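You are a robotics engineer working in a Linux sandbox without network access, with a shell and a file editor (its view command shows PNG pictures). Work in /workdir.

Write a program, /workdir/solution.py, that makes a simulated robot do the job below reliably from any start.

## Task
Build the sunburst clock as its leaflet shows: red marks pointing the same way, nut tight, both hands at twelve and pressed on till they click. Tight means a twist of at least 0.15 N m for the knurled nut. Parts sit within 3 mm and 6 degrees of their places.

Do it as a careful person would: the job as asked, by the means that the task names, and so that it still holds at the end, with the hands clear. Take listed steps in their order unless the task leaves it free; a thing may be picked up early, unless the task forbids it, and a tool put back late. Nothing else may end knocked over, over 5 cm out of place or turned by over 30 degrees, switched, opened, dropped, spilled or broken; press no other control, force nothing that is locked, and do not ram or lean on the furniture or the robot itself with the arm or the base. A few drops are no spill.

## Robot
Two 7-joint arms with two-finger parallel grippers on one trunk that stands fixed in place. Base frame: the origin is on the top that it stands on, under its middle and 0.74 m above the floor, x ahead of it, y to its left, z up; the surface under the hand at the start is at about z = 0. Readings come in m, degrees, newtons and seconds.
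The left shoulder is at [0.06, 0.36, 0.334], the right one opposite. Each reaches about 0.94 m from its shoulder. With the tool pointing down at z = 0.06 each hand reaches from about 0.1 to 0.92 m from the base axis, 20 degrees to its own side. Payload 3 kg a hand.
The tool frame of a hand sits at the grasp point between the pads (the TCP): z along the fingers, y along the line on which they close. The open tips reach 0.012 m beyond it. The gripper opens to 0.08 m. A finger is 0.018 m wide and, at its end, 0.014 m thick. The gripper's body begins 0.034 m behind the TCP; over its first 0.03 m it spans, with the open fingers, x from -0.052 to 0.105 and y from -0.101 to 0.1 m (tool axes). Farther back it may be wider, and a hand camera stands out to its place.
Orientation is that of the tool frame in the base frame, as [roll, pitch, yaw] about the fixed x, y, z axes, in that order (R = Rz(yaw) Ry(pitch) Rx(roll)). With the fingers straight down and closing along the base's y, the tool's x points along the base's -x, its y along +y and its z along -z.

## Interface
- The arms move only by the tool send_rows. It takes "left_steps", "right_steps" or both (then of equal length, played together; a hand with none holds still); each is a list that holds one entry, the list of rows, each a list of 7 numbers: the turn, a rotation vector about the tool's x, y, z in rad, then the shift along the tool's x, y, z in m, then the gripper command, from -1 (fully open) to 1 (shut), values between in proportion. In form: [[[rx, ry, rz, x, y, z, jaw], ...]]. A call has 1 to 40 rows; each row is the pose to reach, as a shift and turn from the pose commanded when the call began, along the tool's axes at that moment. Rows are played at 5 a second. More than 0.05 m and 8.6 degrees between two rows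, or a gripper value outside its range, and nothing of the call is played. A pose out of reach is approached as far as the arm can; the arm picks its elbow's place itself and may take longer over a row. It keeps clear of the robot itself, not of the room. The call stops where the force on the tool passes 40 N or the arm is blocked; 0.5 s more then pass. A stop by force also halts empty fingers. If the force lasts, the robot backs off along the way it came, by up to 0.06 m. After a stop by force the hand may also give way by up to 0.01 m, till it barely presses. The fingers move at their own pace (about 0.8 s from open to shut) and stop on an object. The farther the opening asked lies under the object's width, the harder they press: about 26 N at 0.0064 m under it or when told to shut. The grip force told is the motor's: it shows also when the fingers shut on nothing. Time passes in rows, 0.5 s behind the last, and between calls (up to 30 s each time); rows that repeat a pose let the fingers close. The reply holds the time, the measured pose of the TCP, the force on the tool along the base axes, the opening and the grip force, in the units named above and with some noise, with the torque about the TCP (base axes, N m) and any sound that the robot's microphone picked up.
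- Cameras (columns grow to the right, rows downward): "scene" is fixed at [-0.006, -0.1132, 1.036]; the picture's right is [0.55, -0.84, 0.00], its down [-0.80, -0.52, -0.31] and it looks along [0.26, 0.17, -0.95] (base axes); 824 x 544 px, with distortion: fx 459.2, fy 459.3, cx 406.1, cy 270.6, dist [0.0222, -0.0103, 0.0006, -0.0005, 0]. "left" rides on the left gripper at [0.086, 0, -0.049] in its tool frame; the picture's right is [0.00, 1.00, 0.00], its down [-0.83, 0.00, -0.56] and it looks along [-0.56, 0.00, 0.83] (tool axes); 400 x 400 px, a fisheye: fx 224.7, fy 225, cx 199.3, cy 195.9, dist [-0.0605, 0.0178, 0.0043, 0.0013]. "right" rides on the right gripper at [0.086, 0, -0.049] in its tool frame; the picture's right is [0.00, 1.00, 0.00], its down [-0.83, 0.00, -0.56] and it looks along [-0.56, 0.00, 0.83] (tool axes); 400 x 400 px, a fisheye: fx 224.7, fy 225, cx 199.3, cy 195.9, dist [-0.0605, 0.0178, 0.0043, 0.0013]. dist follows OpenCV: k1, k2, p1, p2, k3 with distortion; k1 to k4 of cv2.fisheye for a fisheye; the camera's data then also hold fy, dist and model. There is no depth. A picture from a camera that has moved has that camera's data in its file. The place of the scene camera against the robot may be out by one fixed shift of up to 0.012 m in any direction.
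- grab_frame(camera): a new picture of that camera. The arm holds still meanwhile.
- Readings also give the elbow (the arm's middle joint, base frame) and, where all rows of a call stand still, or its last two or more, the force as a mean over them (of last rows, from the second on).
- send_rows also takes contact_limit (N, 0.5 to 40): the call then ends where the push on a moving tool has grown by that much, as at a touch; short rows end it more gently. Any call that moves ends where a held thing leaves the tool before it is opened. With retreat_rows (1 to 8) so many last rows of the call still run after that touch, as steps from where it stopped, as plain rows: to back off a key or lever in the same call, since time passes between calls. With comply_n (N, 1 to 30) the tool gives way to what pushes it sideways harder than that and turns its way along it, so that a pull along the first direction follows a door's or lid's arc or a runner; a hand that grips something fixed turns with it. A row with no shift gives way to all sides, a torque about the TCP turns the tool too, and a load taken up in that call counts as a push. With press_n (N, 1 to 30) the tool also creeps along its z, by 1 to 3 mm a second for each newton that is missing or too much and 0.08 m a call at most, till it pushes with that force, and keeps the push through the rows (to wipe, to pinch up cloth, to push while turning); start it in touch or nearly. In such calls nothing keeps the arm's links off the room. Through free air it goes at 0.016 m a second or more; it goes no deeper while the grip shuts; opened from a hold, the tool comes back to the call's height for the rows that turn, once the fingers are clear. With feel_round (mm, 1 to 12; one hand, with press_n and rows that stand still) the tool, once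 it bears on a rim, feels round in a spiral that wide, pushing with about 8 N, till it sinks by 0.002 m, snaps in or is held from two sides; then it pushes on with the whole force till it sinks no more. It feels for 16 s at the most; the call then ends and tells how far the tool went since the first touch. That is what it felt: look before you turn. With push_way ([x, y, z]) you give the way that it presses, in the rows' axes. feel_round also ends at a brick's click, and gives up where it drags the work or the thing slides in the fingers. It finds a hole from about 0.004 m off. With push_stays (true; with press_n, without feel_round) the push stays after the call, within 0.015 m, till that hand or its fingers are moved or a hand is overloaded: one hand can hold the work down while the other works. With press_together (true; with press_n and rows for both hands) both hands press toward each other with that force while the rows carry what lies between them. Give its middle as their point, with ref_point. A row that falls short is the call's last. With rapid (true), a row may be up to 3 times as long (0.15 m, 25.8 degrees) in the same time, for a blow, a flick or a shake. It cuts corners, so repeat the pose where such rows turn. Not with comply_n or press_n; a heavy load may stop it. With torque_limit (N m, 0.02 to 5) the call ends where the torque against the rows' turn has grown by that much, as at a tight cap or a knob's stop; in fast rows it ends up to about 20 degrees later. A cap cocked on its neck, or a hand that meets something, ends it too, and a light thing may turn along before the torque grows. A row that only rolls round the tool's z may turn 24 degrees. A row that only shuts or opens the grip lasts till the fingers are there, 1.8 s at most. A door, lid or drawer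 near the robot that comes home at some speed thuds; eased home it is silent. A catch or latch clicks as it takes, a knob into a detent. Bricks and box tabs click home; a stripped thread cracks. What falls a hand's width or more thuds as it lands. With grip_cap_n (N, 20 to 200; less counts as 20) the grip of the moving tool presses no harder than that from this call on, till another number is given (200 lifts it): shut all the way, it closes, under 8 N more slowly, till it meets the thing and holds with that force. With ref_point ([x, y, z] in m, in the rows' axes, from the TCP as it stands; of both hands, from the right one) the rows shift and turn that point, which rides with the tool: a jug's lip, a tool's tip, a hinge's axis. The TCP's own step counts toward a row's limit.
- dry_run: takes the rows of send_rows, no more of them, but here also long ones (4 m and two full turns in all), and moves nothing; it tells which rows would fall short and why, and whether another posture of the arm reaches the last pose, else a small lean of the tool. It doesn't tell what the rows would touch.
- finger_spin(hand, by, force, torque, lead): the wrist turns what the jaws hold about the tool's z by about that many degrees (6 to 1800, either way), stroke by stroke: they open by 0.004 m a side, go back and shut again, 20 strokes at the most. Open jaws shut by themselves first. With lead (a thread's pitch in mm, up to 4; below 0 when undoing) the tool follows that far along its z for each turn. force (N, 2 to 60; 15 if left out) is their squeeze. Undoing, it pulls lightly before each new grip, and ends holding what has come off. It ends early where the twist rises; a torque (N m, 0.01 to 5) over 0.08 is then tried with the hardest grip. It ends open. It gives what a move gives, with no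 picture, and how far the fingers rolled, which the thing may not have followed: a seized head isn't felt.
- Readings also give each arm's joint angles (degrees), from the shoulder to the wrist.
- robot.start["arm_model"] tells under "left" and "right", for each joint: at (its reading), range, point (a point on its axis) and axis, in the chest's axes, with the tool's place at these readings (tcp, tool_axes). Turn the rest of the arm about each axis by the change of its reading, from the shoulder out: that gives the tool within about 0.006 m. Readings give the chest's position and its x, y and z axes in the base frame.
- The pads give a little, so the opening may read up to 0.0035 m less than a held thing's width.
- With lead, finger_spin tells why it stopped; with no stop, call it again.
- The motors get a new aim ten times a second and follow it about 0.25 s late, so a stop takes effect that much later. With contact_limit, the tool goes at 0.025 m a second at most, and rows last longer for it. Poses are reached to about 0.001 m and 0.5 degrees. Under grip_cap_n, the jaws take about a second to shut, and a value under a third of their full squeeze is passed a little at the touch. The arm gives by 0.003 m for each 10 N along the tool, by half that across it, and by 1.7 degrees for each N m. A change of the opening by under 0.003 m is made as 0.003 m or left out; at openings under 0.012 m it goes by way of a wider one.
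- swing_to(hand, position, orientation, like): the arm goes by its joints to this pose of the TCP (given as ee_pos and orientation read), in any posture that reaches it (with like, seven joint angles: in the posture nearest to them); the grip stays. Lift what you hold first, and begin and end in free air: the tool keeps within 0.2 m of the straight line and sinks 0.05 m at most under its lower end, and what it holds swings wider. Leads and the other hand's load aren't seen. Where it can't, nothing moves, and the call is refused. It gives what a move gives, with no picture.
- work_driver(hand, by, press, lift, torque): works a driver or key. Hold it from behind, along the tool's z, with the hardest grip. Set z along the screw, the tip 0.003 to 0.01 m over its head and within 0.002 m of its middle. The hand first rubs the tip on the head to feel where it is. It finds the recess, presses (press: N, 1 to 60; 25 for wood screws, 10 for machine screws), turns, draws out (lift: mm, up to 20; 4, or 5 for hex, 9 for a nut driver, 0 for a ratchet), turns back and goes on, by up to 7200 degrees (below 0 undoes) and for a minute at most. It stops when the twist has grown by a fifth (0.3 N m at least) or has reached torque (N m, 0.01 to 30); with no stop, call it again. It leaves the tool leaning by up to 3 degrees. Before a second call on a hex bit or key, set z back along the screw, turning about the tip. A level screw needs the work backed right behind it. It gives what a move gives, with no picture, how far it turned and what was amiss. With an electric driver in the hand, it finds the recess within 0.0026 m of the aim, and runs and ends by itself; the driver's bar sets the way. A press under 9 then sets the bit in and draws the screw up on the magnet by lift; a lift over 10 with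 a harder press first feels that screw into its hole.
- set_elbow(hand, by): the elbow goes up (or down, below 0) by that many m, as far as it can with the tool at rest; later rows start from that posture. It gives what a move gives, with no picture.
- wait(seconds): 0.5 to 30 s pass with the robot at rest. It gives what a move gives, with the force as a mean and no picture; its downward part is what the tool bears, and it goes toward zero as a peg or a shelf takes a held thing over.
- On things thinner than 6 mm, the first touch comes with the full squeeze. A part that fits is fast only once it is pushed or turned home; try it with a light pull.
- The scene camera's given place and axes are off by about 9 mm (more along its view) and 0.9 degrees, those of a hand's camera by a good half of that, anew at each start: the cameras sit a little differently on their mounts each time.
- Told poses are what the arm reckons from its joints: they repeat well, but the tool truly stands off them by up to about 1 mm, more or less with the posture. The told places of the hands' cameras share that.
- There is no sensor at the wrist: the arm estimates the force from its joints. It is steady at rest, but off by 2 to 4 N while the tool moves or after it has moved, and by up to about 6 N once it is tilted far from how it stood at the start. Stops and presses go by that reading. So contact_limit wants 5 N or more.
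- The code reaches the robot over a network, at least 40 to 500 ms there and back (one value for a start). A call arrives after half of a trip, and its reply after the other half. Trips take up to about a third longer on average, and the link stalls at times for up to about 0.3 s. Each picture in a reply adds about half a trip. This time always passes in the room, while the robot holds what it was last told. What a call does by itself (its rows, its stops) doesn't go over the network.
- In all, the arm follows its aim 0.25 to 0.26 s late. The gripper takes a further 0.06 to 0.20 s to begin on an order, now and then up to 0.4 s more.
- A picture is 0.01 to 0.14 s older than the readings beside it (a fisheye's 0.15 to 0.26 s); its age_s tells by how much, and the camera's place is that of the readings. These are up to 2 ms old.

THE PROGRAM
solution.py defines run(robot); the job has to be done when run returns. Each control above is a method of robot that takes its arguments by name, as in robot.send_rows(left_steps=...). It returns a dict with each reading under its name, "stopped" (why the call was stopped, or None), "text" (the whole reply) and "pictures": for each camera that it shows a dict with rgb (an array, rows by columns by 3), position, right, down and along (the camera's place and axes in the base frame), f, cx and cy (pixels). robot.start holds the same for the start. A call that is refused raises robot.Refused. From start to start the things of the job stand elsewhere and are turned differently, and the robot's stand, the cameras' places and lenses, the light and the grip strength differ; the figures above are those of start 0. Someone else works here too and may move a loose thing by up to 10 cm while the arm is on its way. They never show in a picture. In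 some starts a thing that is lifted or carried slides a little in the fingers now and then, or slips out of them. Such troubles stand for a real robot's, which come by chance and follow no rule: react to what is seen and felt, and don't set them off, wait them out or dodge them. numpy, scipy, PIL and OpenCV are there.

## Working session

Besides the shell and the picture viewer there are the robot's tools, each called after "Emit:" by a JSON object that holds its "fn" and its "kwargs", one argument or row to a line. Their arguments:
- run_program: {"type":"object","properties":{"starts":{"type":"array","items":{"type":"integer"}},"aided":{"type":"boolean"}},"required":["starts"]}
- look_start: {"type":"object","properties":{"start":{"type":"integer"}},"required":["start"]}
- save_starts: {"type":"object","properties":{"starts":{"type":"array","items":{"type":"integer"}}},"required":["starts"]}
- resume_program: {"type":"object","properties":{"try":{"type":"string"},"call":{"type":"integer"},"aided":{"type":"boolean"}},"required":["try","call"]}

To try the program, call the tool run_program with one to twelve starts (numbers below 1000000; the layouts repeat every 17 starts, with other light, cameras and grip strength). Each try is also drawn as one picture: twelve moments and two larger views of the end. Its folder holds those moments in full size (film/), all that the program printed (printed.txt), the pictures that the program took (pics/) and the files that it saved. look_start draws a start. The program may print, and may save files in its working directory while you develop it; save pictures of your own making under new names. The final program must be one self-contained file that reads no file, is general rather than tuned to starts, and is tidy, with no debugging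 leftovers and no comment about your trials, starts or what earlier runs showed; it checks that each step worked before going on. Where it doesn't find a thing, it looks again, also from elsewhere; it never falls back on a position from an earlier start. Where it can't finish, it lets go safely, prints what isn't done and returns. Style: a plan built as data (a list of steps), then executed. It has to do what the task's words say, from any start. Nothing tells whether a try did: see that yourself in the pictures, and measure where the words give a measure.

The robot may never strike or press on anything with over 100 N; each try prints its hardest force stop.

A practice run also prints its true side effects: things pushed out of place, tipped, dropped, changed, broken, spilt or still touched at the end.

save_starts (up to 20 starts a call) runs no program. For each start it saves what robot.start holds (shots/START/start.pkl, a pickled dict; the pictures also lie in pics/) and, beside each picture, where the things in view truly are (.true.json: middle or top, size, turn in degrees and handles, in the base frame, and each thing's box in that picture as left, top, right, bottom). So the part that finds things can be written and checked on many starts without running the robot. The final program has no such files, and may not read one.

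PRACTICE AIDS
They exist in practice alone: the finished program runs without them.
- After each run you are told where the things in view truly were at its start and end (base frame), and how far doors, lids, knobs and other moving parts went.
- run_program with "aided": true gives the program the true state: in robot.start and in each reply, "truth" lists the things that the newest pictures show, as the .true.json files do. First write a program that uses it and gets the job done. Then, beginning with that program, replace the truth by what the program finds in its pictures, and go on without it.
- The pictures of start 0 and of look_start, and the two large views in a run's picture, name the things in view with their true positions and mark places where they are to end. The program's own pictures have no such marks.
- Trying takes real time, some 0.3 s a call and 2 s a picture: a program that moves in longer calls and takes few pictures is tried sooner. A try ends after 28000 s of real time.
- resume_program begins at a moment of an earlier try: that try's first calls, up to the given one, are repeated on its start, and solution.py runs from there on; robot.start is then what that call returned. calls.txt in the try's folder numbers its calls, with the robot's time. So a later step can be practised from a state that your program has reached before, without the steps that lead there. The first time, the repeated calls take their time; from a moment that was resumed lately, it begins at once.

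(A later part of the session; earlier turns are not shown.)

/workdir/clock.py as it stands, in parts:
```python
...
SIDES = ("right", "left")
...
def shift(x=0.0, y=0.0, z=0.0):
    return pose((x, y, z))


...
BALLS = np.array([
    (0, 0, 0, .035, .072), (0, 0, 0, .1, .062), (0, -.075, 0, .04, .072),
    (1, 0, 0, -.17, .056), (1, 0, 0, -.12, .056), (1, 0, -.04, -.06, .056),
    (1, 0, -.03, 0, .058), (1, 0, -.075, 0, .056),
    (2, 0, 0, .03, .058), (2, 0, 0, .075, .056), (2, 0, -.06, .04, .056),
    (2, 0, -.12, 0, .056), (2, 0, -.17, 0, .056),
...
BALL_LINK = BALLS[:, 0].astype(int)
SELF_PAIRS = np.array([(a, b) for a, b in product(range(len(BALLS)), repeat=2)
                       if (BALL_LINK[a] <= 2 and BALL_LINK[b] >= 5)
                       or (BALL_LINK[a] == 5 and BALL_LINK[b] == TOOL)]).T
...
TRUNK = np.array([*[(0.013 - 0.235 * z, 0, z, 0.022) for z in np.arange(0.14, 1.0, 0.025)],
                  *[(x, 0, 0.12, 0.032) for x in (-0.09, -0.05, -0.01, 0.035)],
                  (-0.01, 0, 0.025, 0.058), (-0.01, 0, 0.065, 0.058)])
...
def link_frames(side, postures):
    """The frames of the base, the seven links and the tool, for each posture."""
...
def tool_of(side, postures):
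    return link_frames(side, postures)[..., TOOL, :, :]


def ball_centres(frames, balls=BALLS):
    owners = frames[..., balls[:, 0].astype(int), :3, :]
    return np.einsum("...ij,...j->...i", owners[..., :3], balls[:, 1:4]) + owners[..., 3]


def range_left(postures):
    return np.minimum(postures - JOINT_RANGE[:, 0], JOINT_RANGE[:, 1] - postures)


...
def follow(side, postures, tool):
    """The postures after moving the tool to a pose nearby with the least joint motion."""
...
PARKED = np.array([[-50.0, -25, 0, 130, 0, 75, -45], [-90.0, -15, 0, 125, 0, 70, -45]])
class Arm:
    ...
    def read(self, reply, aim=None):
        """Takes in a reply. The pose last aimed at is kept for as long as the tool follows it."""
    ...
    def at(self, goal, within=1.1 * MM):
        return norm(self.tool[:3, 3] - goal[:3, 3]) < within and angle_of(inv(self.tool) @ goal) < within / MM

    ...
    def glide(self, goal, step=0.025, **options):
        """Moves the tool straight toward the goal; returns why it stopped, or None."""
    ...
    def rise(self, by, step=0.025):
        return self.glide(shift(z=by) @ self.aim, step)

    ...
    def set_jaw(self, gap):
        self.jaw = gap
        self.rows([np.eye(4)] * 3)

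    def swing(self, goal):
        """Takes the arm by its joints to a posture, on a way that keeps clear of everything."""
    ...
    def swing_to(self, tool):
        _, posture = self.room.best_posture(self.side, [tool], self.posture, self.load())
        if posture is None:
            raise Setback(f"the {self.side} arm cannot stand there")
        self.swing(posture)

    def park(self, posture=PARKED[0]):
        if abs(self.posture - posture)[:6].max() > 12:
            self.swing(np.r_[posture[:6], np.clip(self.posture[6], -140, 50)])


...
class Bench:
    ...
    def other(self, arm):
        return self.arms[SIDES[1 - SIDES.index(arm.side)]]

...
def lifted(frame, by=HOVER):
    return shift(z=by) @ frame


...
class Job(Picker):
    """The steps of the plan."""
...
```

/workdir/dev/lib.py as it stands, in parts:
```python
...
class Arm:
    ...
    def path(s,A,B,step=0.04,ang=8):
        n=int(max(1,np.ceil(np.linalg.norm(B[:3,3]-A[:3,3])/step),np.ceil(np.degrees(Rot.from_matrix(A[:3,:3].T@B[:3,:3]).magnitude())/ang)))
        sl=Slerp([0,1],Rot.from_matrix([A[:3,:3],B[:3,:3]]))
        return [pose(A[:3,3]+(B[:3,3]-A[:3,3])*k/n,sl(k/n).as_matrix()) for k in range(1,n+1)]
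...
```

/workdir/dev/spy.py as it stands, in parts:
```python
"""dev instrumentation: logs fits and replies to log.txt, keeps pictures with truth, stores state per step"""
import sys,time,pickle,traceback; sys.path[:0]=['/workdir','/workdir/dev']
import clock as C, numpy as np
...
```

```bash
cd /workdir; for r in 015_start5 015_start11 015_start7; do echo "--- $r"; grep -E "^==|REFUSED|^choice" runs/$r/log.txt | cut -c1-170; done
```

```text
--- 015_start5
== 0 parts found call 0 t=0 real=0
== 1 long brown ray at 12 call 52 t=65.2 real=140
choice ('left', np.float64(2.8), 0.0, 180, array([  7.,   0.,  -0., 168.,   0.,  12.,  91.]), np.float64(-50.0))
== 2 long brown ray at 4 call 78 t=126.9 real=180
choice ('left', np.float64(4.8), 0.0, 180, array([-44.,  14.,  62., 157., 140., -20., -43.]), np.float64(-50.0))
 #96 swing_to REFUSED it found no way there; nothing moved
choice ('right', np.float64(5.0), 0.0, 180, array([ 43.,  59.,  40.,  77., -41.,  58.,   9.]), np.float64(-50.0))
== 3 long brown ray at 8 call 134 t=208.0 real=245
choice None
choice ('right', np.float64(11.0), 8.6, 0, array([  75.,   36.,    1.,  119.,  -15.,   -6., -169.]), np.float64(-50.0))
 #137 swing_to REFUSED it found no way there; nothing moved
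choice None
choice ('left', np.float64(14.6), 8.6, 0, array([  64.,   19.,    3.,  161.,  146.,  -31., -179.]), np.float64(-50.0))
 #144 swing_to REFUSED it found no way there; nothing moved
choice None
choice ('right', np.float64(17.6), 8.8, 0, array([  77.,   40.,    1.,  119.,   -3.,  -17., -179.]), np.float64(-50.0))
 #150 swing_to REFUSED it found no way there; nothing moved
choice None
choice ('left', np.float64(22.5), 8.6, 0, array([  64.,   19.,    3.,  161.,  146.,  -31., -179.]), np.float64(-50.0))
 #157 swing_to REFUSED it found no way there; nothing moved
choice None
choice ('right', np.float64(24.5), 8.6, 0, array([  75.,   36.,    1.,  119.,  -15.,   -6., -169.]), np.float64(-50.0))
 #163 swing_to REFUSED it found no way there; nothing moved
choice None
choice ('right', np.float64(28.7), 8.8, 0, array([  77.,   40.,    1.,  119.,   -3.,  -17., -179.]), np.float64(-50.0))
 #165 swing_to REFUSED it found no way there; nothing moved
choice None
choice ('left', np.float64(30.5), 8.6, 0, array([  64.,   19.,    3.,  161.,  146.,  -31., -179.]), np.float64(-50.0))
 #172 swing_to REFUSED it found no way there; nothing moved
choice None
choice ('right', np.float64(36.5), 9.4, 0, array([  77.,   38.,    1.,  122.,   -3.,  -18., -179.]), np.float64(-50.0))
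 #178 swing_to REFUSED it found no way there; nothing moved
--- 015_start11
== 0 parts found call 0 t=0 real=0
== 1 long brown ray at 12 call 51 t=75.3 real=139
choice ('left', np.float64(2.9), 0.0, 180, array([ 31.,  12., -21., 150.,  13.,  19., 104.]), np.float64(-50.0))
== 2 long brown ray at 4 call 78 t=146.3 real=189
choice ('right', np.float64(3.8), 0.0, 180, array([ 57.,  40.,  13.,  99., -13.,  42., -26.]), np.float64(-50.0))
== 3 long brown ray at 8 call 110 t=197.0 real=230
choice ('right', np.float64(3.2), 0.0, 180, array([ 56.,  49.,   8.,  82.,  -8.,  49., -37.]), np.float64(-50.0))
== 4 short teal ray at 2 call 136 t=234.2 real=261
choice ('right', np.float64(3.0), 0.0, 180, array([ 56.,  44.,  10.,  92., -10.,  45., -31.]), np.float64(-50.0))
== 5 short teal ray at 6 call 162 t=272.5 real=292
choice ('right', np.float64(3.7), 0.0, 180, array([ 54.,  56.,   8.,  69.,  -8.,  55., -41.]), np.float64(-50.0))
== 6 short teal ray at 10 call 190 t=312.3 real=328
choice ('left', np.float64(3.5), 0.0, 180, array([ 27.,  17., -20., 141.,  15.,  23., 100.]), np.float64(-50.0))
== 7 dial on, red marks the same way call 219 t=360.3 real=368
choice ('left', np.float64(2.1), 0, 105, array([ 49.,  37.,  11., 105., -11.,  38.,  64.]), np.float64(-50.0))
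== 8 nut on its thread call 245 t=404.7 real=414
choice ('left', np.float64(2.1), 0, -75, array([  38.,   26.,   43.,  138.,  -40.,   28., -143.]), np.float64(-50.0))
== 9 nut tight call 277 t=455.4 real=467
== 10 hour hand at twelve call 451 t=745.9 real=1020
choice ('left', np.float64(6.3), np.float64(3.6), 165, array([ 62.,  35.,  18., 115., -10.,  24., -30.]), np.float64(-50.0))
 #454 swing_to REFUSED it found no way there; nothing moved
choice ('left', np.float64(6.5), np.float64(3.0), 0, array([  54.,   36.,   23.,  118.,  -26.,   16., -183.]), np.float64(-50.0))
 #457 swing_to REFUSED it found no way there; nothing moved
choice ('right', np.float64(8.7), np.float64(3.0), 0, array([  23.,   14.,   43.,  165.,  144.,  -24., -160.]), np.float64(-50.0))
 #465 swing_to REFUSED it found no way there; nothing moved
choice ('right', np.float64(8.4), np.float64(3.6), 165, array([ 14.,  11.,  44., 166., 152., -19.,  20.]), np.float64(-50.0))
 #468 swing_to REFUSED it found no way there; nothing moved
choice ('left', np.float64(11.6), np.float64(7.4), -90, array([ 49.,  43.,  32., 103., -10.,  45.,  73.]), np.float64(-50.0))
 #474 swing_to REFUSED it found no way there; nothing moved
choice ('left', np.float64(10.7), np.float64(6.1), 120, array([ 58.,  38.,  22., 110.,  -5.,  34., -79.]), np.float64(-50.0))
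 #477 swing_to REFUSED it found no way there; nothing moved
choice ('left', np.float64(11.8), np.float64(3.3), 15, array([  64.,   34.,   14.,  118.,  -23.,   14., -167.]), np.float64(-50.0))
 #479 swing_to REFUSED it found no way there; nothing moved
choice ('left', np.float64(12.6), np.float64(3.6), -165, array([ 67.,  34.,  13., 116., -16.,  21.,   7.]), np.float64(-90.0))
 #482 swing_to REFUSED it found no way there; nothing moved
--- 015_start7
== 0 parts found call 0 t=0 real=0
== 1 long brown ray at 12 call 51 t=63.9 real=139
choice ('left', np.float64(2.5), 0.0, 180, array([ 45.,  16., -30., 145.,  22.,  22., 103.]), np.float64(-50.0))
== 2 long brown ray at 4 call 77 t=124.9 real=176
choice ('left', np.float64(3.4), 0.0, 180, array([ 78.,   9., -54., 160.,  27.,  16., 105.]), np.float64(-50.0))
== 3 long brown ray at 8 call 106 t=162.0 real=207
choice ('right', np.float64(3.5), 0.0, 180, array([ 52.,  36.,  14., 107., -13.,  38., -30.]), np.float64(-50.0))
== 4 short teal ray at 2 call 135 t=201.4 real=241
choice ('right', np.float64(2.8), 0.0, 180, array([ 53.,  41.,  10.,  98., -10.,  42., -36.]), np.float64(-50.0))
== 5 short teal ray at 6 call 161 t=233.0 real=270
choice ('right', np.float64(3.5), 0.0, 180, array([ 51.,  52.,   8.,  77.,  -8.,  52., -45.]), np.float64(-50.0))
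== 6 short teal ray at 10 call 187 t=265.6 real=298
choice ('left', np.float64(3.6), 0.0, 180, array([ 34.,  20., -23., 137.,  18.,  25., 104.]), np.float64(-50.0))
== 7 dial on, red marks the same way call 215 t=301.2 real=332
choice ('right', np.float64(3.8), 0, -105, array([ 38.,  -1., -25., 161., -68., -12.,  34.]), np.float64(-50.0))
choice ('right', np.float64(2.8), 0, -105, array([ -8.,  13.,   6., 164., -66.,  -3.,  20.]), np.float64(-50.0))
choice ('right', np.float64(3.8), 0, 0, array([-42.,  15.,  51., 155., 142., -19.,  77.]), np.float64(-50.0))
 #267 swing_to REFUSED it found no way there; nothing moved
choice ('right', np.float64(4.7), 0, 0, array([-42.,  15.,  51., 155., 142., -19.,  77.]), np.float64(-50.0))
 #287 swing_to REFUSED it found no way there; nothing moved
choice ('right', np.float64(3.8), 0, -105, array([ 19.,  14., -29., 167., -52.,   4.,  -5.]), np.float64(-50.0))
== 8 nut on its thread call 321 t=460.7 real=477
choice ('right', np.float64(1.6), 0, -120, array([ 34.,   4.,  27., 166., -10.,  10.,  10.]), np.float64(-50.0))
== 9 nut tight call 350 t=495.4 real=517
== 10 hour hand at twelve call 2877 t=3526.8 real=6263
choice ('left', np.float64(1.4), np.float64(0.0), 0, array([ 58.,  26.,  21., 130., -19.,  28.,   5.]), np.float64(-50.0))
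== 11 minute hand at twelve call 2921 t=3585.3 real=6326
choice ('left', np.float64(1.7), np.float64(0.0), 0, array([ 59.,  42.,  10.,  98., -10.,  41., -10.]), np.float64(-50.0))
== 12 hands clear call 2965 t=3641.6 real=6408
```

```bash
cd /workdir; awk '/^== 9/,/^== 10/' runs/015_start7/log.txt | grep -v "fit#" | cut -c1-190 | head -120
```

```text
== 9 nut tight call 350 t=495.4 real=517
 #351 stand_on_axis r {} z=79.7 F=[-0.9, -2.1, 0.1] T=-0.02 gap=0.0343/0.0 ['stops so far: 1, the hardest at 40 N']
 #352 stand_on_axis r {} z=104.3 F=[-1.6, -0.6, 0.0] T=-0.12 gap=0.0343/0.0 ['stops so far: 1, the hardest at 40 N']
 #353 look r {} z=103.9 F=[-2.1, -0.9, 1.4] T=-0.1 gap=0.0343/0.1 ['stops so far: 1, the hardest at 40 N']
 #355 stand_on_axis r {'contact_limit': 8.0} z=59.8 F=[-1.2, -0.1, 1.2] T=0.15 gap=0.0343/0.0 ['stops so far: 1, the hardest at 40 N']
 #356 tighten r {'contact_limit': 7.0} z=44.1 F=[-1.5, 0.0, 0.6] T=-0.09 gap=0.0343/0.1 ['stops so far: 1, the hardest at 40 N']
 #357 grip_nut r {} z=44.0 F=[0.5, -2.0, 1.7] T=-0.05 gap=0.0244/26.4 ['stops so far: 1, the hardest at 40 N']
 #358 tighten r {'press_n': 15.0, 'torque_limit': 0.22} z=41.3 F=[-0.2, -1.4, 1.8] T=0.06 gap=0.0242/26.0 ['stops so far: 1, the hardest at 40 N', 'stopped in row 8 (right hand): the torque 
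 #359 ease r {} z=41.3 F=[-0.8, -0.1, 1.2] T=0.07 gap=0.0242/25.9 ['stops so far: 1, the hardest at 40 N']
 #360 release_nut r {} z=41.3 F=[-0.7, -0.8, 0.7] T=0.06 gap=0.0363/0.1 ['stops so far: 1, the hardest at 40 N']
 #361 release_nut r {} z=44.2 F=[-0.4, -1.5, 0.3] T=0.02 gap=0.0363/0.1 ['stops so far: 1, the hardest at 40 N']
 #362 look r {} z=44.0 F=[-0.5, -1.0, 0.6] T=0.04 gap=0.0363/0.0 ['stops so far: 1, the hardest at 40 N']
   nut height 7.73 [(-91.0, 0.0), (55.0, 0.036)]
 #364 tighten r {} z=44.3 F=[-1.0, -1.3, 0.5] T=0.03 gap=0.0363/0.0 ['stops so far: 1, the hardest at 40 N']
 #365 grip_nut r {} z=44.3 F=[-0.7, -1.6, 0.6] T=0.01 gap=0.0248/26.5 ['stops so far: 1, the hardest at 40 N']
 #366 tighten r {'press_n': 15.0, 'torque_limit': 0.22} z=41.4 F=[0.5, -2.2, 2.4] T=-0.16 gap=0.0244/25.2 ['stops so far: 1, the hardest at 40 N', 'stopped in row 7 (right hand): the torque 
 #367 ease r {} z=41.4 F=[0.8, -3.1, 1.8] T=-0.18 gap=0.0244/26.0 ['stops so far: 1, the hardest at 40 N']
 #368 release_nut r {} z=42.3 F=[-1.3, -1.9, 1.8] T=-0.16 gap=0.0363/0.0 ['stops so far: 1, the hardest at 40 N']
 #369 release_nut r {} z=45.2 F=[-1.5, -0.4, 1.7] T=-0.13 gap=0.0363/0.3 ['stops so far: 1, the hardest at 40 N']
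 #370 look r {} z=45.0 F=[-1.5, -1.6, 2.1] T=-0.11 gap=0.0363/0.0 ['stops so far: 1, the hardest at 40 N']
   nut height 7.21 [(-90.0, 0.0), (-56.0, 0.036)]
 #372 tighten r {} z=44.9 F=[-0.7, -1.0, 1.6] T=-0.1 gap=0.0363/0.1 ['stops so far: 1, the hardest at 40 N']
 #373 grip_nut r {} z=44.9 F=[-0.8, -1.6, 1.7] T=-0.11 gap=0.0246/25.8 ['stops so far: 1, the hardest at 40 N']
 #374 tighten r {'press_n': 15.0, 'torque_limit': 0.22} z=41.7 F=[0.0, 0.2, 2.2] T=0.0 gap=0.0244/26.4 ['stops so far: 1, the hardest at 40 N', 'stopped in row 7 (right hand): the torque gre
 #375 ease r {} z=41.7 F=[0.5, -0.5, 2.5] T=-0.01 gap=0.0244/26.0 ['stops so far: 1, the hardest at 40 N']
 #376 release_nut r {} z=42.4 F=[-1.4, -0.8, 1.6] T=-0.04 gap=0.0363/0.0 ['stops so far: 1, the hardest at 40 N']
 #377 release_nut r {} z=45.0 F=[-2.3, -0.6, 1.8] T=-0.01 gap=0.0363/0.1 ['stops so far: 1, the hardest at 40 N']
 #378 look r {} z=44.9 F=[-2.4, -0.9, 1.4] T=0.0 gap=0.0363/0.1 ['stops so far: 1, the hardest at 40 N']
   nut height 6.82 [(-86.0, 0.0), (-151.0, 0.035)]
 #380 tighten r {} z=44.9 F=[-2.4, -0.9, 1.4] T=-0.01 gap=0.0363/0.0 ['stops so far: 1, the hardest at 40 N']
 #381 grip_nut r {} z=44.9 F=[-2.9, -1.2, 1.4] T=0.0 gap=0.0248/25.9 ['stops so far: 1, the hardest at 40 N']
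 #382 tighten r {'press_n': 15.0, 'torque_limit': 0.22} z=43.2 F=[-3.8, -6.3, 15.1] T=-0.02 gap=0.0248/26.1 ['stops so far: 1, the hardest at 40 N']
 #383 ease r {} z=43.2 F=[0.5, -2.1, 1.0] T=-0.06 gap=0.0248/26.2 ['stops so far: 1, the hardest at 40 N']
 #384 release_nut r {} z=42.9 F=[-1.2, -0.7, 1.0] T=-0.05 gap=0.0358/0.1 ['stops so far: 1, the hardest at 40 N']
 #385 release_nut r {} z=45.0 F=[-0.9, -1.5, 1.8] T=-0.09 gap=0.0358/0.1 ['stops so far: 1, the hardest at 40 N']
 #386 release_nut r {} z=43.6 F=[-1.5, -1.2, 1.8] T=-0.01 gap=0.0358/0.1 ['stops so far: 1, the hardest at 40 N']
 #387 release_nut r {} z=45.3 F=[-0.5, -0.8, -0.2] T=-0.11 gap=0.0358/0.1 ['stops so far: 1, the hardest at 40 N']
 #388 look r {} z=45.2 F=[-0.3, -0.7, -0.2] T=-0.12 gap=0.0358/0.1 ['stops so far: 1, the hardest at 40 N']
   nut height 6.23 [(-86.0, 0.0), (30.0, 0.035)]
 #390 tighten r {} z=45.5 F=[-2.0, -1.4, 0.0] T=-0.08 gap=0.0358/0.1 ['stops so far: 1, the hardest at 40 N']
 #391 grip_nut r {} z=45.4 F=[-1.8, -2.3, 0.1] T=-0.07 gap=0.0248/25.9 ['stops so far: 1, the hardest at 40 N']
 #392 tighten r {'press_n': 15.0, 'torque_limit': 0.22} z=42.4 F=[-4.4, -5.8, 15.2] T=-0.07 gap=0.0248/25.7 ['stops so far: 1, the hardest at 40 N']
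 #393 ease r {} z=42.4 F=[-2.0, -2.9, 5.0] T=-0.07 gap=0.0248/25.6 ['stops so far: 1, the hardest at 40 N']
 #394 release_nut r {} z=42.4 F=[-0.8, -1.3, 1.5] T=-0.05 gap=0.0358/0.0 ['stops so far: 1, the hardest at 40 N']
 #395 release_nut r {} z=44.4 F=[-1.4, -0.4, 1.3] T=-0.02 gap=0.0358/0.1 ['stops so far: 1, the hardest at 40 N']
 #396 grip_nut r {} z=44.4 F=[-0.9, -0.5, 1.9] T=0.01 gap=0.0246/26.2 ['stops so far: 1, the hardest at 40 N']
 #397 tighten r {'press_n': 15.0, 'torque_limit': 0.22} z=41.3 F=[-0.2, -3.1, 13.2] T=0.07 gap=0.0244/26.1 ['stops so far: 1, the hardest at 40 N']
 #398 ease r {} z=41.3 F=[0.6, 0.6, 5.6] T=0.04 gap=0.0244/26.3 ['stops so far: 1, the hardest at 40 N']
 #399 release_nut r {} z=41.3 F=[-0.8, -0.6, 1.2] T=0.0 gap=0.0364/0.2 ['stops so far: 1, the hardest at 40 N']
 #400 release_nut r {} z=44.1 F=[-1.7, -1.4, 0.9] T=-0.08 gap=0.0364/0.0 ['stops so far: 1, the hardest at 40 N']
 #401 release_nut r {} z=43.8 F=[-1.6, -2.0, 1.7] T=-0.13 gap=0.0364/0.2 ['stops so far: 1, the hardest at 40 N']
 #402 release_nut r {} z=44.9 F=[-1.5, -1.2, -0.3] T=-0.11 gap=0.0364/0.0 ['stops so far: 1, the hardest at 40 N']
 #403 grip_nut r {} z=45.0 F=[-1.1, -0.5, 0.5] T=-0.11 gap=0.0244/26.4 ['stops so far: 1, the hardest at 40 N']
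 #404 tighten r {'press_n': 15.0, 'torque_limit': 0.22} z=41.9 F=[-1.4, -2.0, 2.4] T=-0.08 gap=0.0244/26.3 ['stops so far: 1, the hardest at 40 N', 'stopped in row 7 (right hand): the torque
 #405 ease r {} z=41.9 F=[-1.8, -2.7, 1.8] T=-0.1 gap=0.0244/26.2 ['stops so far: 1, the hardest at 40 N']
 #406 release_nut r {} z=42.7 F=[0.4, -0.4, 0.3] T=-0.11 gap=0.0363/0.2 ['stops so far: 1, the hardest at 40 N']
 #407 release_nut r {} z=44.6 F=[-1.0, -1.0, 0.0] T=0.06 gap=0.0363/0.0 ['stops so far: 1, the hardest at 40 N']
 #408 look r {} z=44.4 F=[-1.2, -0.6, 0.1] T=0.07 gap=0.0363/0.1 ['stops so far: 1, the hardest at 40 N']
   nut height 4.82 [(-105.0, 0.0), (-68.0, 0.033)]
 #410 tighten r {} z=44.5 F=[-0.4, -0.6, 0.3] T=0.06 gap=0.0363/0.1 ['stops so far: 1, the hardest at 40 N']
 #411 grip_nut r {} z=44.4 F=[-0.6, -0.6, 0.5] T=0.08 gap=0.0245/26.0 ['stops so far: 1, the hardest at 40 N']
 #412 tighten r {'press_n': 15.0, 'torque_limit': 0.22} z=41.2 F=[0.5, -1.3, 14.4] T=0.05 gap=0.0244/25.9 ['stops so far: 1, the hardest at 40 N']
 #413 ease r {} z=41.5 F=[0.5, 0.8, 2.1] T=-0.09 gap=0.0244/26.1 ['stops so far: 1, the hardest at 40 N']
 #414 release_nut r {} z=41.5 F=[0.9, 0.2, 3.8] T=-0.11 gap=0.036/0.1 ['stops so far: 1, the hardest at 40 N']
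 #415 release_nut r {} z=42.9 F=[-0.3, -1.8, 1.6] T=-0.14 gap=0.0363/0.1 ['stops so far: 1, the hardest at 40 N']
 #416 release_nut r {} z=44.0 F=[-0.3, -1.9, 1.2] T=-0.14 gap=0.0363/0.1 ['stops so far: 1, the hardest at 40 N']
 #417 look r {} z=45.1 F=[-0.1, -1.2, 1.4] T=-0.08 gap=0.0363/0.0 ['stops so far: 1, the hardest at 40 N']
   nut height 4.24 [(-123.0, 0.0), (106.0, 0.033)]
 #419 tighten r {} z=44.9 F=[-0.2, -2.5, 0.7] T=-0.06 gap=0.0363/0.1 ['stops so far: 1, the hardest at 40 N']
 #420 grip_nut r {} z=44.9 F=[-0.9, -2.9, 1.5] T=-0.08 gap=0.0244/26.4 ['stops so far: 1, the hardest at 40 N']
 #421 tighten r {'press_n': 15.0, 'torque_limit': 0.22} z=41.6 F=[-1.0, -1.4, 3.2] T=-0.06 gap=0.0244/26.1 ['stops so far: 1, the hardest at 40 N', 'stopped in row 13 (right hand): the torqu
 #422 ease r {} z=41.4 F=[-1.2, -0.3, 1.1] T=-0.06 gap=0.0244/26.4 ['stops so far: 1, the hardest at 40 N']
 #423 release_nut r {} z=42.2 F=[-2.6, -0.4, 1.3] T=-0.06 gap=0.0363/0.1 ['stops so far: 1, the hardest at 40 N']
 #424 release_nut r {} z=45.2 F=[-0.4, -0.6, 0.5] T=-0.09 gap=0.0363/0.2 ['stops so far: 1, the hardest at 40 N']
 #425 release_nut r {} z=44.3 F=[-0.2, 0.3, 0.7] T=-0.08 gap=0.0363/0.1 ['stops so far: 1, the hardest at 40 N']
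 #426 look r {} z=44.4 F=[-0.2, 0.3, 0.6] T=-0.08 gap=0.0363/0.2 ['stops so far: 1, the hardest at 40 N']
   nut height 3.91 [(-122.0, 0.0), (-1.0, 0.032)]
 #428 tighten r {} z=44.6 F=[-0.6, -0.2, 1.3] T=-0.06 gap=0.0363/0.1 ['stops so far: 1, the hardest at 40 N']
 #429 grip_nut r {} z=44.7 F=[-0.7, 0.2, 1.5] T=-0.07 gap=0.0248/25.9 ['stops so far: 1, the hardest at 40 N']
 #430 tighten r {'press_n': 15.0, 'torque_limit': 0.22} z=41.6 F=[0.1, -1.0, 1.9] T=0.02 gap=0.0246/26.2 ['stops so far: 1, the hardest at 40 N', 'stopped in row 12 (right hand): the torque 
 #431 ease r {} z=41.6 F=[-0.9, -2.1, 1.6] T=0.02 gap=0.0246/26.6 ['stops so far: 1, the hardest at 40 N']
 #432 release_nut r {} z=42.2 F=[-1.2, 0.0, -0.1] T=-0.03 gap=0.0357/0.1 ['stops so far: 1, the hardest at 40 N']
 #433 release_nut r {} z=44.3 F=[-0.4, -0.6, 0.3] T=0.04 gap=0.0357/0.0 ['stops so far: 1, the hardest at 40 N']
 #434 look r {} z=44.8 F=[-0.1, -0.5, 0.1] T=0.05 gap=0.0357/0.0 ['stops so far: 1, the hardest at 40 N']
   nut height 3.67 [(-121.0, 0.0), (-88.0, 0.032)]
 #436 tighten r {} z=44.7 F=[-1.0, -0.9, -0.1] T=0.0 gap=0.0357/0.0 ['stops so far: 1, the hardest at 40 N']
 #437 grip_nut r {} z=44.7 F=[-0.7, -0.4, 0.3] T=0.0 gap=0.0248/26.4 ['stops so far: 1, the hardest at 40 N']
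 #438 tighten r {'press_n': 15.0, 'torque_limit': 0.22} z=41.5 F=[-2.2, -2.9, 1.7] T=0.05 gap=0.0244/25.8 ['stops so far: 1, the hardest at 40 N', 'stopped in row 8 (right hand): the torque 
 #439 ease r {} z=41.5 F=[-3.4, -3.5, 1.0] T=0.04 gap=0.0244/26.5 ['stops so far: 1, the hardest at 40 N']
 #440 release_nut r {} z=41.7 F=[-1.3, -0.2, 1.1] T=0.02 gap=0.0363/0.1 ['stops so far: 1, the hardest at 40 N']
 #441 release_nut r {} z=44.6 F=[-1.3, -1.5, 0.9] T=-0.08 gap=0.0363/0.0 ['stops so far: 1, the hardest at 40 N']
 #442 look r {} z=44.5 F=[-1.2, -1.1, 0.5] T=-0.06 gap=0.0363/0.0 ['stops so far: 1, the hardest at 40 N']
   nut height 3.54 [(-121.0, 0.0), (-138.0, 0.032)]
 #444 tighten r {} z=44.6 F=[-1.3, -1.0, 0.6] T=-0.06 gap=0.0363/0.1 ['stops so far: 1, the hardest at 40 N']
 #445 grip_nut r {} z=44.5 F=[-2.3, -1.5, 0.5] T=-0.08 gap=0.0244/25.9 ['stops so far: 1, the hardest at 40 N']
 #446 tighten r {'press_n': 15.0, 'torque_limit': 0.22} z=41.5 F=[-1.4, -3.3, 1.2] T=0.03 gap=0.0244/25.9 ['stops so far: 1, the hardest at 40 N', 'stopped in row 9 (right hand): the torque 
 #447 ease r {} z=41.5 F=[-1.7, -3.9, 0.7] T=0.04 gap=0.0244/25.8 ['stops so far: 1, the hardest at 40 N']
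 #448 release_nut r {} z=41.6 F=[-1.3, -1.9, 0.2] T=0.01 gap=0.0363/0.0 ['stops so far: 1, the hardest at 40 N']
 #449 release_nut r {} z=44.0 F=[-0.9, -1.8, 1.3] T=-0.02 gap=0.0363/0.1 ['stops so far: 1, the hardest at 40 N']
 #450 look r {} z=44.3 F=[-1.9, -1.0, 1.0] T=-0.07 gap=0.0363/0.1 ['stops so far: 1, the hardest at 40 N']
   nut height 3.2 [(-121.0, 0.0), (160.0, 0.032)]
 #452 tighten r {} z=44.3 F=[-1.9, -1.1, 1.0] T=-0.06 gap=0.0363/0.0 ['stops so far: 1, the hardest at 40 N']
 #453 grip_nut r {} z=44.3 F=[-1.8, -0.6, 1.3] T=-0.07 gap=0.0244/26.5 ['stops so far: 1, the hardest at 40 N']
 #454 tighten r {'press_n': 15.0, 'torque_limit': 0.22} z=41.3 F=[-3.2, -2.7, 3.0] T=0.05 gap=0.0244/26.0 ['stops so far: 1, the hardest at 40 N', 'stopped in row 12 (right hand): the torque
 #455 ease r {} z=41.4 F=[-2.2, -2.4, 0.1] T=0.05 gap=0.0244/25.6 ['stops so far: 1, the hardest at 40 N']
 #456 release_nut r {} z=42.5 F=[-2.0, -1.9, 0.6] T=-0.05 gap=0.0363/0.1 ['stops so far: 1, the hardest at 40 N']
 #457 release_nut r {} z=44.4 F=[0.0, -0.6, 0.0] T=0.01 gap=0.0363/0.1 ['stops so far: 1, the hardest at 40 N']
 #458 look r {} z=44.5 F=[-0.5, -0.7, 0.0] T=0.02 gap=0.0363/0.1 ['stops so far: 1, the hardest at 40 N']
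   nut height 2.89 [(-119.0, 0.0), (67.0, 0.031)]
 #460 tighten r {} z=44.5 F=[-0.5, -0.7, 0.0] T=0.02 gap=0.0363/0.0 ['stops so far: 1, the hardest at 40 N']
 #461 grip_nut r {} z=44.6 F=[-1.3, 0.3, 0.8] T=0.0 gap=0.0246/26.1 ['stops so far: 1, the hardest at 40 N']
 #462 tighten r {'press_n': 15.0, 'torque_limit': 0.22} z=41.4 F=[-0.4, -3.2, 2.0] T=-0.05 gap=0.0242/25.2 ['stops so far: 1, the hardest at 40 N', 'stopped in row 9 (right hand): the torque
 #463 ease r {} z=41.4 F=[-1.2, -4.5, 1.9] T=-0.06 gap=0.0242/26.3 ['stops so far: 1, the hardest at 40 N']
 #464 release_nut r {} z=42.4 F=[-2.4, -1.4, 0.9] T=-0.11 gap=0.0363/0.1 ['stops so far: 1, the hardest at 40 N']
 #465 release_nut r {} z=44.8 F=[-0.2, -1.1, 2.4] T=0.03 gap=0.0363/0.0 ['stops so far: 1, the hardest at 40 N']
 #466 look r {} z=44.9 F=[0.3, -1.4, 2.3] T=0.03 gap=0.0363/0.0 ['stops so far: 1, the hardest at 40 N']
   nut height 2.75 [(-118.0, 0.0), (5.0, 0.031)]
 #468 tighten r {} z=44.9 F=[0.2, -1.3, 2.4] T=0.03 gap=0.0363/0.1 ['stops so far: 1, the hardest at 40 N']
 #469 grip_nut r {} z=43.7 F=[-0.6, -2.7, 2.1] T=0.07 gap=0.0246/26.2 ['stops so far: 1, the hardest at 40 N']
 #470 tighten r {'press_n': 15.0, 'torque_limit': 0.22} z=41.5 F=[-1.6, -2.7, 3.5] T=0.09 gap=0.0242/26.7 ['stops so far: 1, the hardest at 40 N', 'stopped in row 10 (right hand): the torque
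```

```bash
cd /workdir; grep -l finger_spin runs/*/calls.txt; for f in $(grep -l finger_spin runs/*/calls.txt); do grep finger_spin $f | cut -c1-300; grep -i -E "spin|rolled" $(dirname $f)/printed.txt | cut -c1-400 | head -20; done; ls runs; awk '/^== 9/,/^== 10/' runs/015_start11/log.txt | grep -E "tighten|wring|nut height" | cut -c1-150 | head -70
```

```text
runs/008_start8/calls.txt
runs/010_start8/calls.txt
runs/011_start8/calls.txt
runs/012_start8/calls.txt
runs/013_start8/calls.txt
283 420.5 s finger_spin
286 450.1 s finger_spin
289 479.5 s finger_spin
292 508.9 s finger_spin
295 538.7 s finger_spin
298 568.1 s finger_spin
301 597.3 s finger_spin
304 626.7 s finger_spin
 #27 finger_spin {'by': 360, 'lead': 1.0, 'torque': 0.2} z=50.3 F=[1.8, -1.0, 0.2] gap=0.0389 stop=None []
fingers rolled: 360.0
 #30 finger_spin {'by': 360, 'lead': 1.0, 'torque': 0.2} z=49.3 F=[0.6, -1.4, 0.4] gap=0.0389 stop=None []
fingers rolled: 360.0
 #33 finger_spin {'by': 360, 'lead': 1.0, 'torque': 0.2} z=49.4 F=[-0.2, -0.6, 0.0] gap=0.0385 stop=None []
fingers rolled: 360.0
 #36 finger_spin {'by': 360, 'lead': 1.0, 'torque': 0.2} z=48.4 F=[1.1, 0.4, -0.4] gap=0.0385 stop=None []
fingers rolled: 360.0
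 #39 finger_spin {'by': 360, 'lead': 1.0, 'torque': 0.2} z=47.6 F=[1.4, -1.8, 0.8] gap=0.0382 stop=None []
fingers rolled: 360.0
 #42 finger_spin {'by': 360, 'lead': 1.0, 'torque': 0.2} z=47.0 F=[2.0, -1.4, 0.9] gap=0.0382 stop=None []
fingers rolled: 360.0
 #45 finger_spin {'by': 360, 'lead': 1.0, 'torque': 0.2} z=46.6 F=[0.7, -2.3, -0.4] gap=0.0382 stop=None []
fingers rolled: 360.0
 #48 finger_spin {'by': 360, 'lead': 1.0, 'torque': 0.2} z=47.2 F=[1.0, -1.5, -0.6] gap=0.0382 stop=None []
fingers rolled: 360.0
283 420.5 s finger_spin
286 450.1 s finger_spin
289 479.5 s finger_spin
292 508.9 s finger_spin
295 538.7 s finger_spin
283 420.5 s finger_spin
286 450.1 s finger_spin
289 479.5 s finger_spin
292 508.9 s finger_spin
295 538.7 s finger_spin
283 420.5 s finger_spin
286 450.1 s finger_spin
289 479.5 s finger_spin
292 508.9 s finger_spin
295 538.7 s finger_spin
283 420.5 s finger_spin
286 450.1 s finger_spin
289 479.5 s finger_spin
292 508.9 s finger_spin
295 538.7 s finger_spin
002_start8
003_start8
004_start4
005_start0
005_start12
006_start11
006_start13
006_start14
006_start15
006_start2
006_start3
006_start4
006_start5
006_start7
006_start8
007_start8
008_start8
009_start8
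010_start8
011_start8
012_start8
013_start8
014_start8
015_start11
015_start5
015_start7
 #283 tighten l {'contact_limit': 7.0} z=44.9 F=[-0.6, -1.0, -0.2] T=-0.14 gap=0.0345/0.2 
 #285 tighten l {'press_n': 15.0, 'torque_limit': 0.22} z=44.4 F=[-2.1, -1.8, 1.4] T=0.06 gap=0.0246/30.8 ['stopped in row 5 (left hand): the torque g
   nut height 7.98 [(-172.0, 0.0), (172.0, 0.036)]
 #293 tighten l {'press_n': 15.0, 'torque_limit': 0.22} z=44.2 F=[-4.4, 2.1, 15.9] T=-0.1 gap=0.0246/30.8 
 #298 tighten l {'press_n': 15.0, 'torque_limit': 0.22} z=43.7 F=[-0.9, -0.1, 15.5] T=-0.18 gap=0.0246/31.3 
 #303 tighten l {'press_n': 15.0, 'torque_limit': 0.22} z=43.9 F=[-4.2, 2.9, 14.8] T=0.01 gap=0.0246/30.6 
   nut height 6.07 [(-173.0, 0.0), (-8.0, 0.034)]
 #311 tighten l {'press_n': 15.0, 'torque_limit': 0.22} z=43.9 F=[0.1, 4.5, 15.2] T=-0.03 gap=0.0246/30.9 
 #316 tighten l {'press_n': 15.0, 'torque_limit': 0.22} z=44.9 F=[-1.3, -0.8, 1.8] T=0.1 gap=0.0246/31.3 ['stopped in row 5 (left hand): the torque gr
   nut height 5.34 [(-173.0, 0.0), (113.0, 0.034)]
 #326 tighten l {'press_n': 15.0, 'torque_limit': 0.22} z=43.4 F=[-5.5, 0.9, 15.9] T=-0.17 gap=0.0244/31.1 
 #331 tighten l {'press_n': 15.0, 'torque_limit': 0.22} z=45.1 F=[-1.2, -1.0, 1.3] T=0.06 gap=0.0246/31.5 ['stopped in row 4 (left hand): the torque g
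   nut height 4.41 [(-172.0, 0.0), (-116.0, 0.033)]
 #339 tighten l {'press_n': 15.0, 'torque_limit': 0.22} z=43.2 F=[-1.7, 0.4, 17.1] T=0.01 gap=0.0241/30.7 
 #345 tighten l {'press_n': 15.0, 'torque_limit': 0.22} z=44.1 F=[-0.2, -0.5, 0.2] T=-0.02 gap=0.0241/31.5 ['stopped in row 4 (left hand): the torque 
   nut height 3.71 [(-172.0, 0.0), (44.0, 0.032)]
 #353 tighten l {'press_n': 15.0, 'torque_limit': 0.22} z=43.4 F=[-4.9, 2.4, 13.8] T=-0.04 gap=0.0244/31.2 
 #358 tighten l {'press_n': 15.0, 'torque_limit': 0.22} z=42.6 F=[0.2, 2.3, 13.6] T=0.0 gap=0.0241/31.3 
   nut height 2.56 [(-173.0, 0.0), (37.0, 0.031)]
 #367 tighten l {'press_n': 15.0, 'torque_limit': 0.22} z=43.0 F=[-3.5, 1.5, 13.5] T=-0.16 gap=0.0241/31.2 
 #372 tighten l {'press_n': 15.0, 'torque_limit': 0.22} z=44.2 F=[-3.9, 2.5, 14.9] T=0.03 gap=0.0238/30.4 
 #377 tighten l {'press_n': 15.0, 'torque_limit': 0.22} z=44.7 F=[0.2, -0.8, -0.8] T=-0.03 gap=0.0238/31.2 ['stopped in row 5 (left hand): the torque 
   nut height 1.12 [(-173.0, 0.0), (10.0, 0.029)]
 #385 wring l {'press_n': 15.0} z=44.3 F=[-2.4, 3.5, 14.4] T=0.03 gap=0.0241/30.4 
 #386 wring l {'press_n': 15.0} z=44.2 F=[-3.2, 4.5, 13.6] T=-0.04 gap=0.0241/31.1 
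 #387 wring l {'press_n': 15.0} z=44.2 F=[-3.7, 3.6, 17.8] T=-0.08 gap=0.0241/31.3 
 #388 wring l {'press_n': 15.0} z=44.2 F=[-3.7, 2.3, 13.9] T=-0.03 gap=0.0241/30.8 
 #389 wring l {'press_n': 15.0} z=44.2 F=[-1.9, 3.4, 14.4] T=-0.1 gap=0.0241/30.7 
 #390 wring l {'press_n': 15.0} z=44.1 F=[-3.7, 2.5, 14.9] T=-0.04 gap=0.0241/30.7 
 #391 wring l {'press_n': 15.0} z=44.1 F=[-3.2, 2.7, 14.6] T=-0.12 gap=0.0241/31.4 
 #392 wring l {'press_n': 15.0} z=44.1 F=[-3.3, 3.5, 16.1] T=-0.07 gap=0.0241/31.2 
 #393 wring l {'press_n': 15.0} z=44.0 F=[-2.9, 2.5, 15.2] T=-0.12 gap=0.0241/30.6 
 #394 wring l {'press_n': 15.0} z=44.0 F=[-3.4, 4.4, 15.2] T=-0.07 gap=0.0241/30.8 
 #395 wring l {'press_n': 15.0} z=44.0 F=[-3.5, 3.4, 15.8] T=-0.07 gap=0.0241/31.3 
 #396 wring l {'press_n': 15.0} z=43.9 F=[-3.6, 3.9, 15.3] T=-0.12 gap=0.0241/30.9 
   nut height 1.16 [(-173.0, 0.0), (-21.0, 0.029)]
 #404 tighten l {'press_n': 15.0, 'torque_limit': 0.22} z=44.3 F=[-2.5, -0.6, 1.4] T=0.04 gap=0.0241/30.7 ['stopped in row 13 (left hand): the torque 
   nut height 0.69 [(-170.0, 0.0), (-123.0, 0.029)]
 #412 wring l {'press_n': 15.0} z=44.0 F=[-3.1, 3.5, 13.5] T=-0.07 gap=0.0241/31.0 
 #413 wring l {'press_n': 15.0} z=43.8 F=[-3.2, 2.5, 13.3] T=-0.01 gap=0.0241/30.7 
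 #414 wring l {'press_n': 15.0} z=43.6 F=[-0.5, 3.1, 14.7] T=0.11 gap=0.0241/30.6 
 #415 wring l {'press_n': 15.0} z=43.6 F=[1.0, 3.1, 13.0] T=0.06 gap=0.0241/31.2 
 #416 wring l {'press_n': 15.0} z=43.5 F=[-1.0, 3.2, 17.1] T=0.17 gap=0.0241/30.7 
 #417 wring l {'press_n': 15.0} z=43.5 F=[-1.3, 3.9, 17.9] T=0.01 gap=0.0241/30.4 
 #418 wring l {'press_n': 15.0} z=43.4 F=[-1.5, 3.2, 15.3] T=0.07 gap=0.0241/30.8 
 #419 wring l {'press_n': 15.0} z=43.4 F=[0.0, 3.4, 15.1] T=0.05 gap=0.0241/31.3 
 #420 wring l {'press_n': 15.0} z=43.4 F=[-0.3, 3.6, 14.5] T=0.02 gap=0.0241/31.5 
 #421 wring l {'press_n': 15.0} z=43.4 F=[-1.2, 2.9, 14.9] T=-0.06 gap=0.0241/31.4 
 #422 wring l {'press_n': 15.0} z=43.3 F=[-1.9, 0.0, 16.5] T=-0.07 gap=0.0241/30.8 
 #423 wring l {'press_n': 15.0} z=43.2 F=[-1.2, 0.7, 13.1] T=0.03 gap=0.0241/31.1 
 #424 wring l {'press_n': 15.0} z=43.2 F=[-2.0, 1.9, 17.1] T=0.0 gap=0.0241/31.1 
   nut height 0.77 [(-170.0, 0.0), (-147.0, 0.029)]
 #432 tighten l {'press_n': 15.0, 'torque_limit': 0.22} z=44.1 F=[-1.6, -1.0, 2.7] T=-0.02 gap=0.0238/31.1 ['stopped in row 3 (left hand): the torque 
   nut height 0.73 [(-169.0, 0.0), (-154.0, 0.029)]
 #440 wring l {'press_n': 15.0} z=44.3 F=[-3.2, 1.3, 11.0] T=0.12 gap=0.0241/31.0 
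 #441 wring l {'press_n': 15.0} z=43.9 F=[-3.8, 4.2, 15.8] T=0.11 gap=0.0241/31.2 
 #442 wring l {'press_n': 15.0} z=43.6 F=[-3.2, 3.3, 14.7] T=0.18 gap=0.0241/30.8 
 #443 wring l {'press_n': 15.0} z=43.4 F=[-3.8, 2.8, 14.8] T=0.27 gap=0.0241/31.3 
 #444 wring l {'press_n': 15.0} z=43.3 F=[-3.6, 2.3, 15.3] T=0.19 gap=0.0241/30.8 
 #445 wring l {'press_n': 15.0} z=43.3 F=[-1.2, 1.8, 14.2] T=0.25 gap=0.0241/30.7 
   nut height 0.74 [(-170.0, 0.0), (-159.0, 0.029)]
```

```bash
cd /workdir; cat > dev/probe.py <<'EOF'
import sys; sys.path[:0]=['/workdir','/workdir/dev']
from clock import *
import pickle
np.set_printoptions(precision=1,suppress=True,linewidth=200)
def parts(room,side,q):
    c=ball_centres(link_frames(side,q)); r=BALLS[:,4]; a,b=SELF_PAIRS
    own=norm(c[a]-c[b],axis=1)-r[a]-r[b]; i=own.argmin()
    o=SIDES[1-SIDES.index(side)]; oc=ball_centres(link_frames(o,room.postures[o]))
    m=BALL_LINK>=2
    D=(norm(c[:,None]-oc,axis=2)-r[:,None]-r)+~m[:,None]; k=np.unravel_index(D.argmin(),D.shape)
    T=(norm(c[:,None]-TRUNK[:,:3],axis=2)-r[:,None]-TRUNK[:,3])+~m[:,None]; l=np.unravel_index(T.argmin(),T.shape)
    return f'own {own[i]*1e3:.0f} (L{BALL_LINK[a[i]]}#{a[i]}-L{BALL_LINK[b[i]]}#{b[i]}) other {D[k]*1e3:.0f} (L{BALL_LINK[k[0]]}#{k[0]}-L{BALL_LINK[k[1]]}#{k[1]}) trunk {T[l]*1e3:.0f} (L{BALL_LINK[l[0]]}#{l[0]}-#{l[1]})'
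def try_swing(robot,arm,q):
    tool=tool_of(arm.side,q)
    try: arm.read(robot.swing_to(hand=arm.side,position=tool[:3,3].tolist(),like=q.tolist(),orientation=Rotation.from_matrix(tool[:3,:3]).as_euler('xyz',degrees=True).tolist())); return True
    except robot.Refused as e: return False
def probe(robot,job,side,q,way=None,park=0):
    arm=job.arms[side]; room=job.room; q=np.array(q,float); job.other(arm).park(PARKED[park]); arm.set_jaw(.025)
    low=tool_of(side,q); qs=[q]
    for k in range(1,21): qs.append(follow(side,qs[-1][None],lifted(low,.012*k))[0])
    qs=[p for p in qs if range_left(p).min()>1]
    print('##',side,q,'tcp',low[:3,3]*1e3,len(qs))
    for top in range(len(qs)-1,-1,-4):
        try: arm.swing(qs[top]); break
        except Setback as e: print(' top',top,e,parts(room,side,qs[top]))
    else: return
    last=None
    for k in range(top-1,-1,-1):
        if not try_swing(robot,arm,qs[k]):
            print(' accepted',k+1,parts(room,side,qs[k+1])); print(' refused ',k,parts(room,side,qs[k])); break
    else: print(' all accepted',parts(room,side,q))
    st=arm.glide(lifted(low,-.02),.008,contact_limit=8)
    print(' rows:',st,(arm.tool[:3,3]-lifted(low,-.02)[:3,3])*1e3,arm.posture,parts(room,side,arm.posture))
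    if way is not None:
        for k in range(14):
            g=shift(*way)@arm.aim; st=arm.glide(g,contact_limit=8)
            if st or not arm.at(g):
                print(' lateral',k,st,(arm.tool[:3,3]-g[:3,3])*1e3,arm.force,parts(room,side,arm.posture),[l for l in arm.reply['text'].split('\n') if not l.startswith(('left','right','chest','t:'))]); break
        else: print(' lateral all',parts(room,side,arm.posture))
        arm.glide(shift(*-np.array(way)*k)@arm.aim)
    print(' swing out of there:',try_swing(robot,arm,qs[top]))
    arm.glide(lifted(low,.012*top)); 
def run(robot):
    job=Job(robot); job.room.leaflet=shift(.523,-.035)
    for a in job.arms.values(): a.rise(.03)
    for side,q,way in [('left',[62,35,18,115,-10,24,-30],(-.003,-.002,0)),('left',[49,43,32,103,-10,45,73],None),('right',[23,14,43,165,144,-24,-160],None),
        ('right',[-42,15,51,155,142,-19,77],None),('right',[75,36,1,119,-15,-6,-169],(-.003,.002,0)),('left',[38,26,43,138,-40,28,-143],(-.003,.003,0)),('right',[-8,13,6,164,-66,-3,20],(-.004,0,0))]:
        try: probe(robot,job,side,q,way)
        except Setback as e: print('setback',e)
EOF
cat > solution.py <<'EOF'
import sys; sys.path[:0]=['/workdir','/workdir/dev']
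from probe import run
EOF
```

```text
(no output)
```

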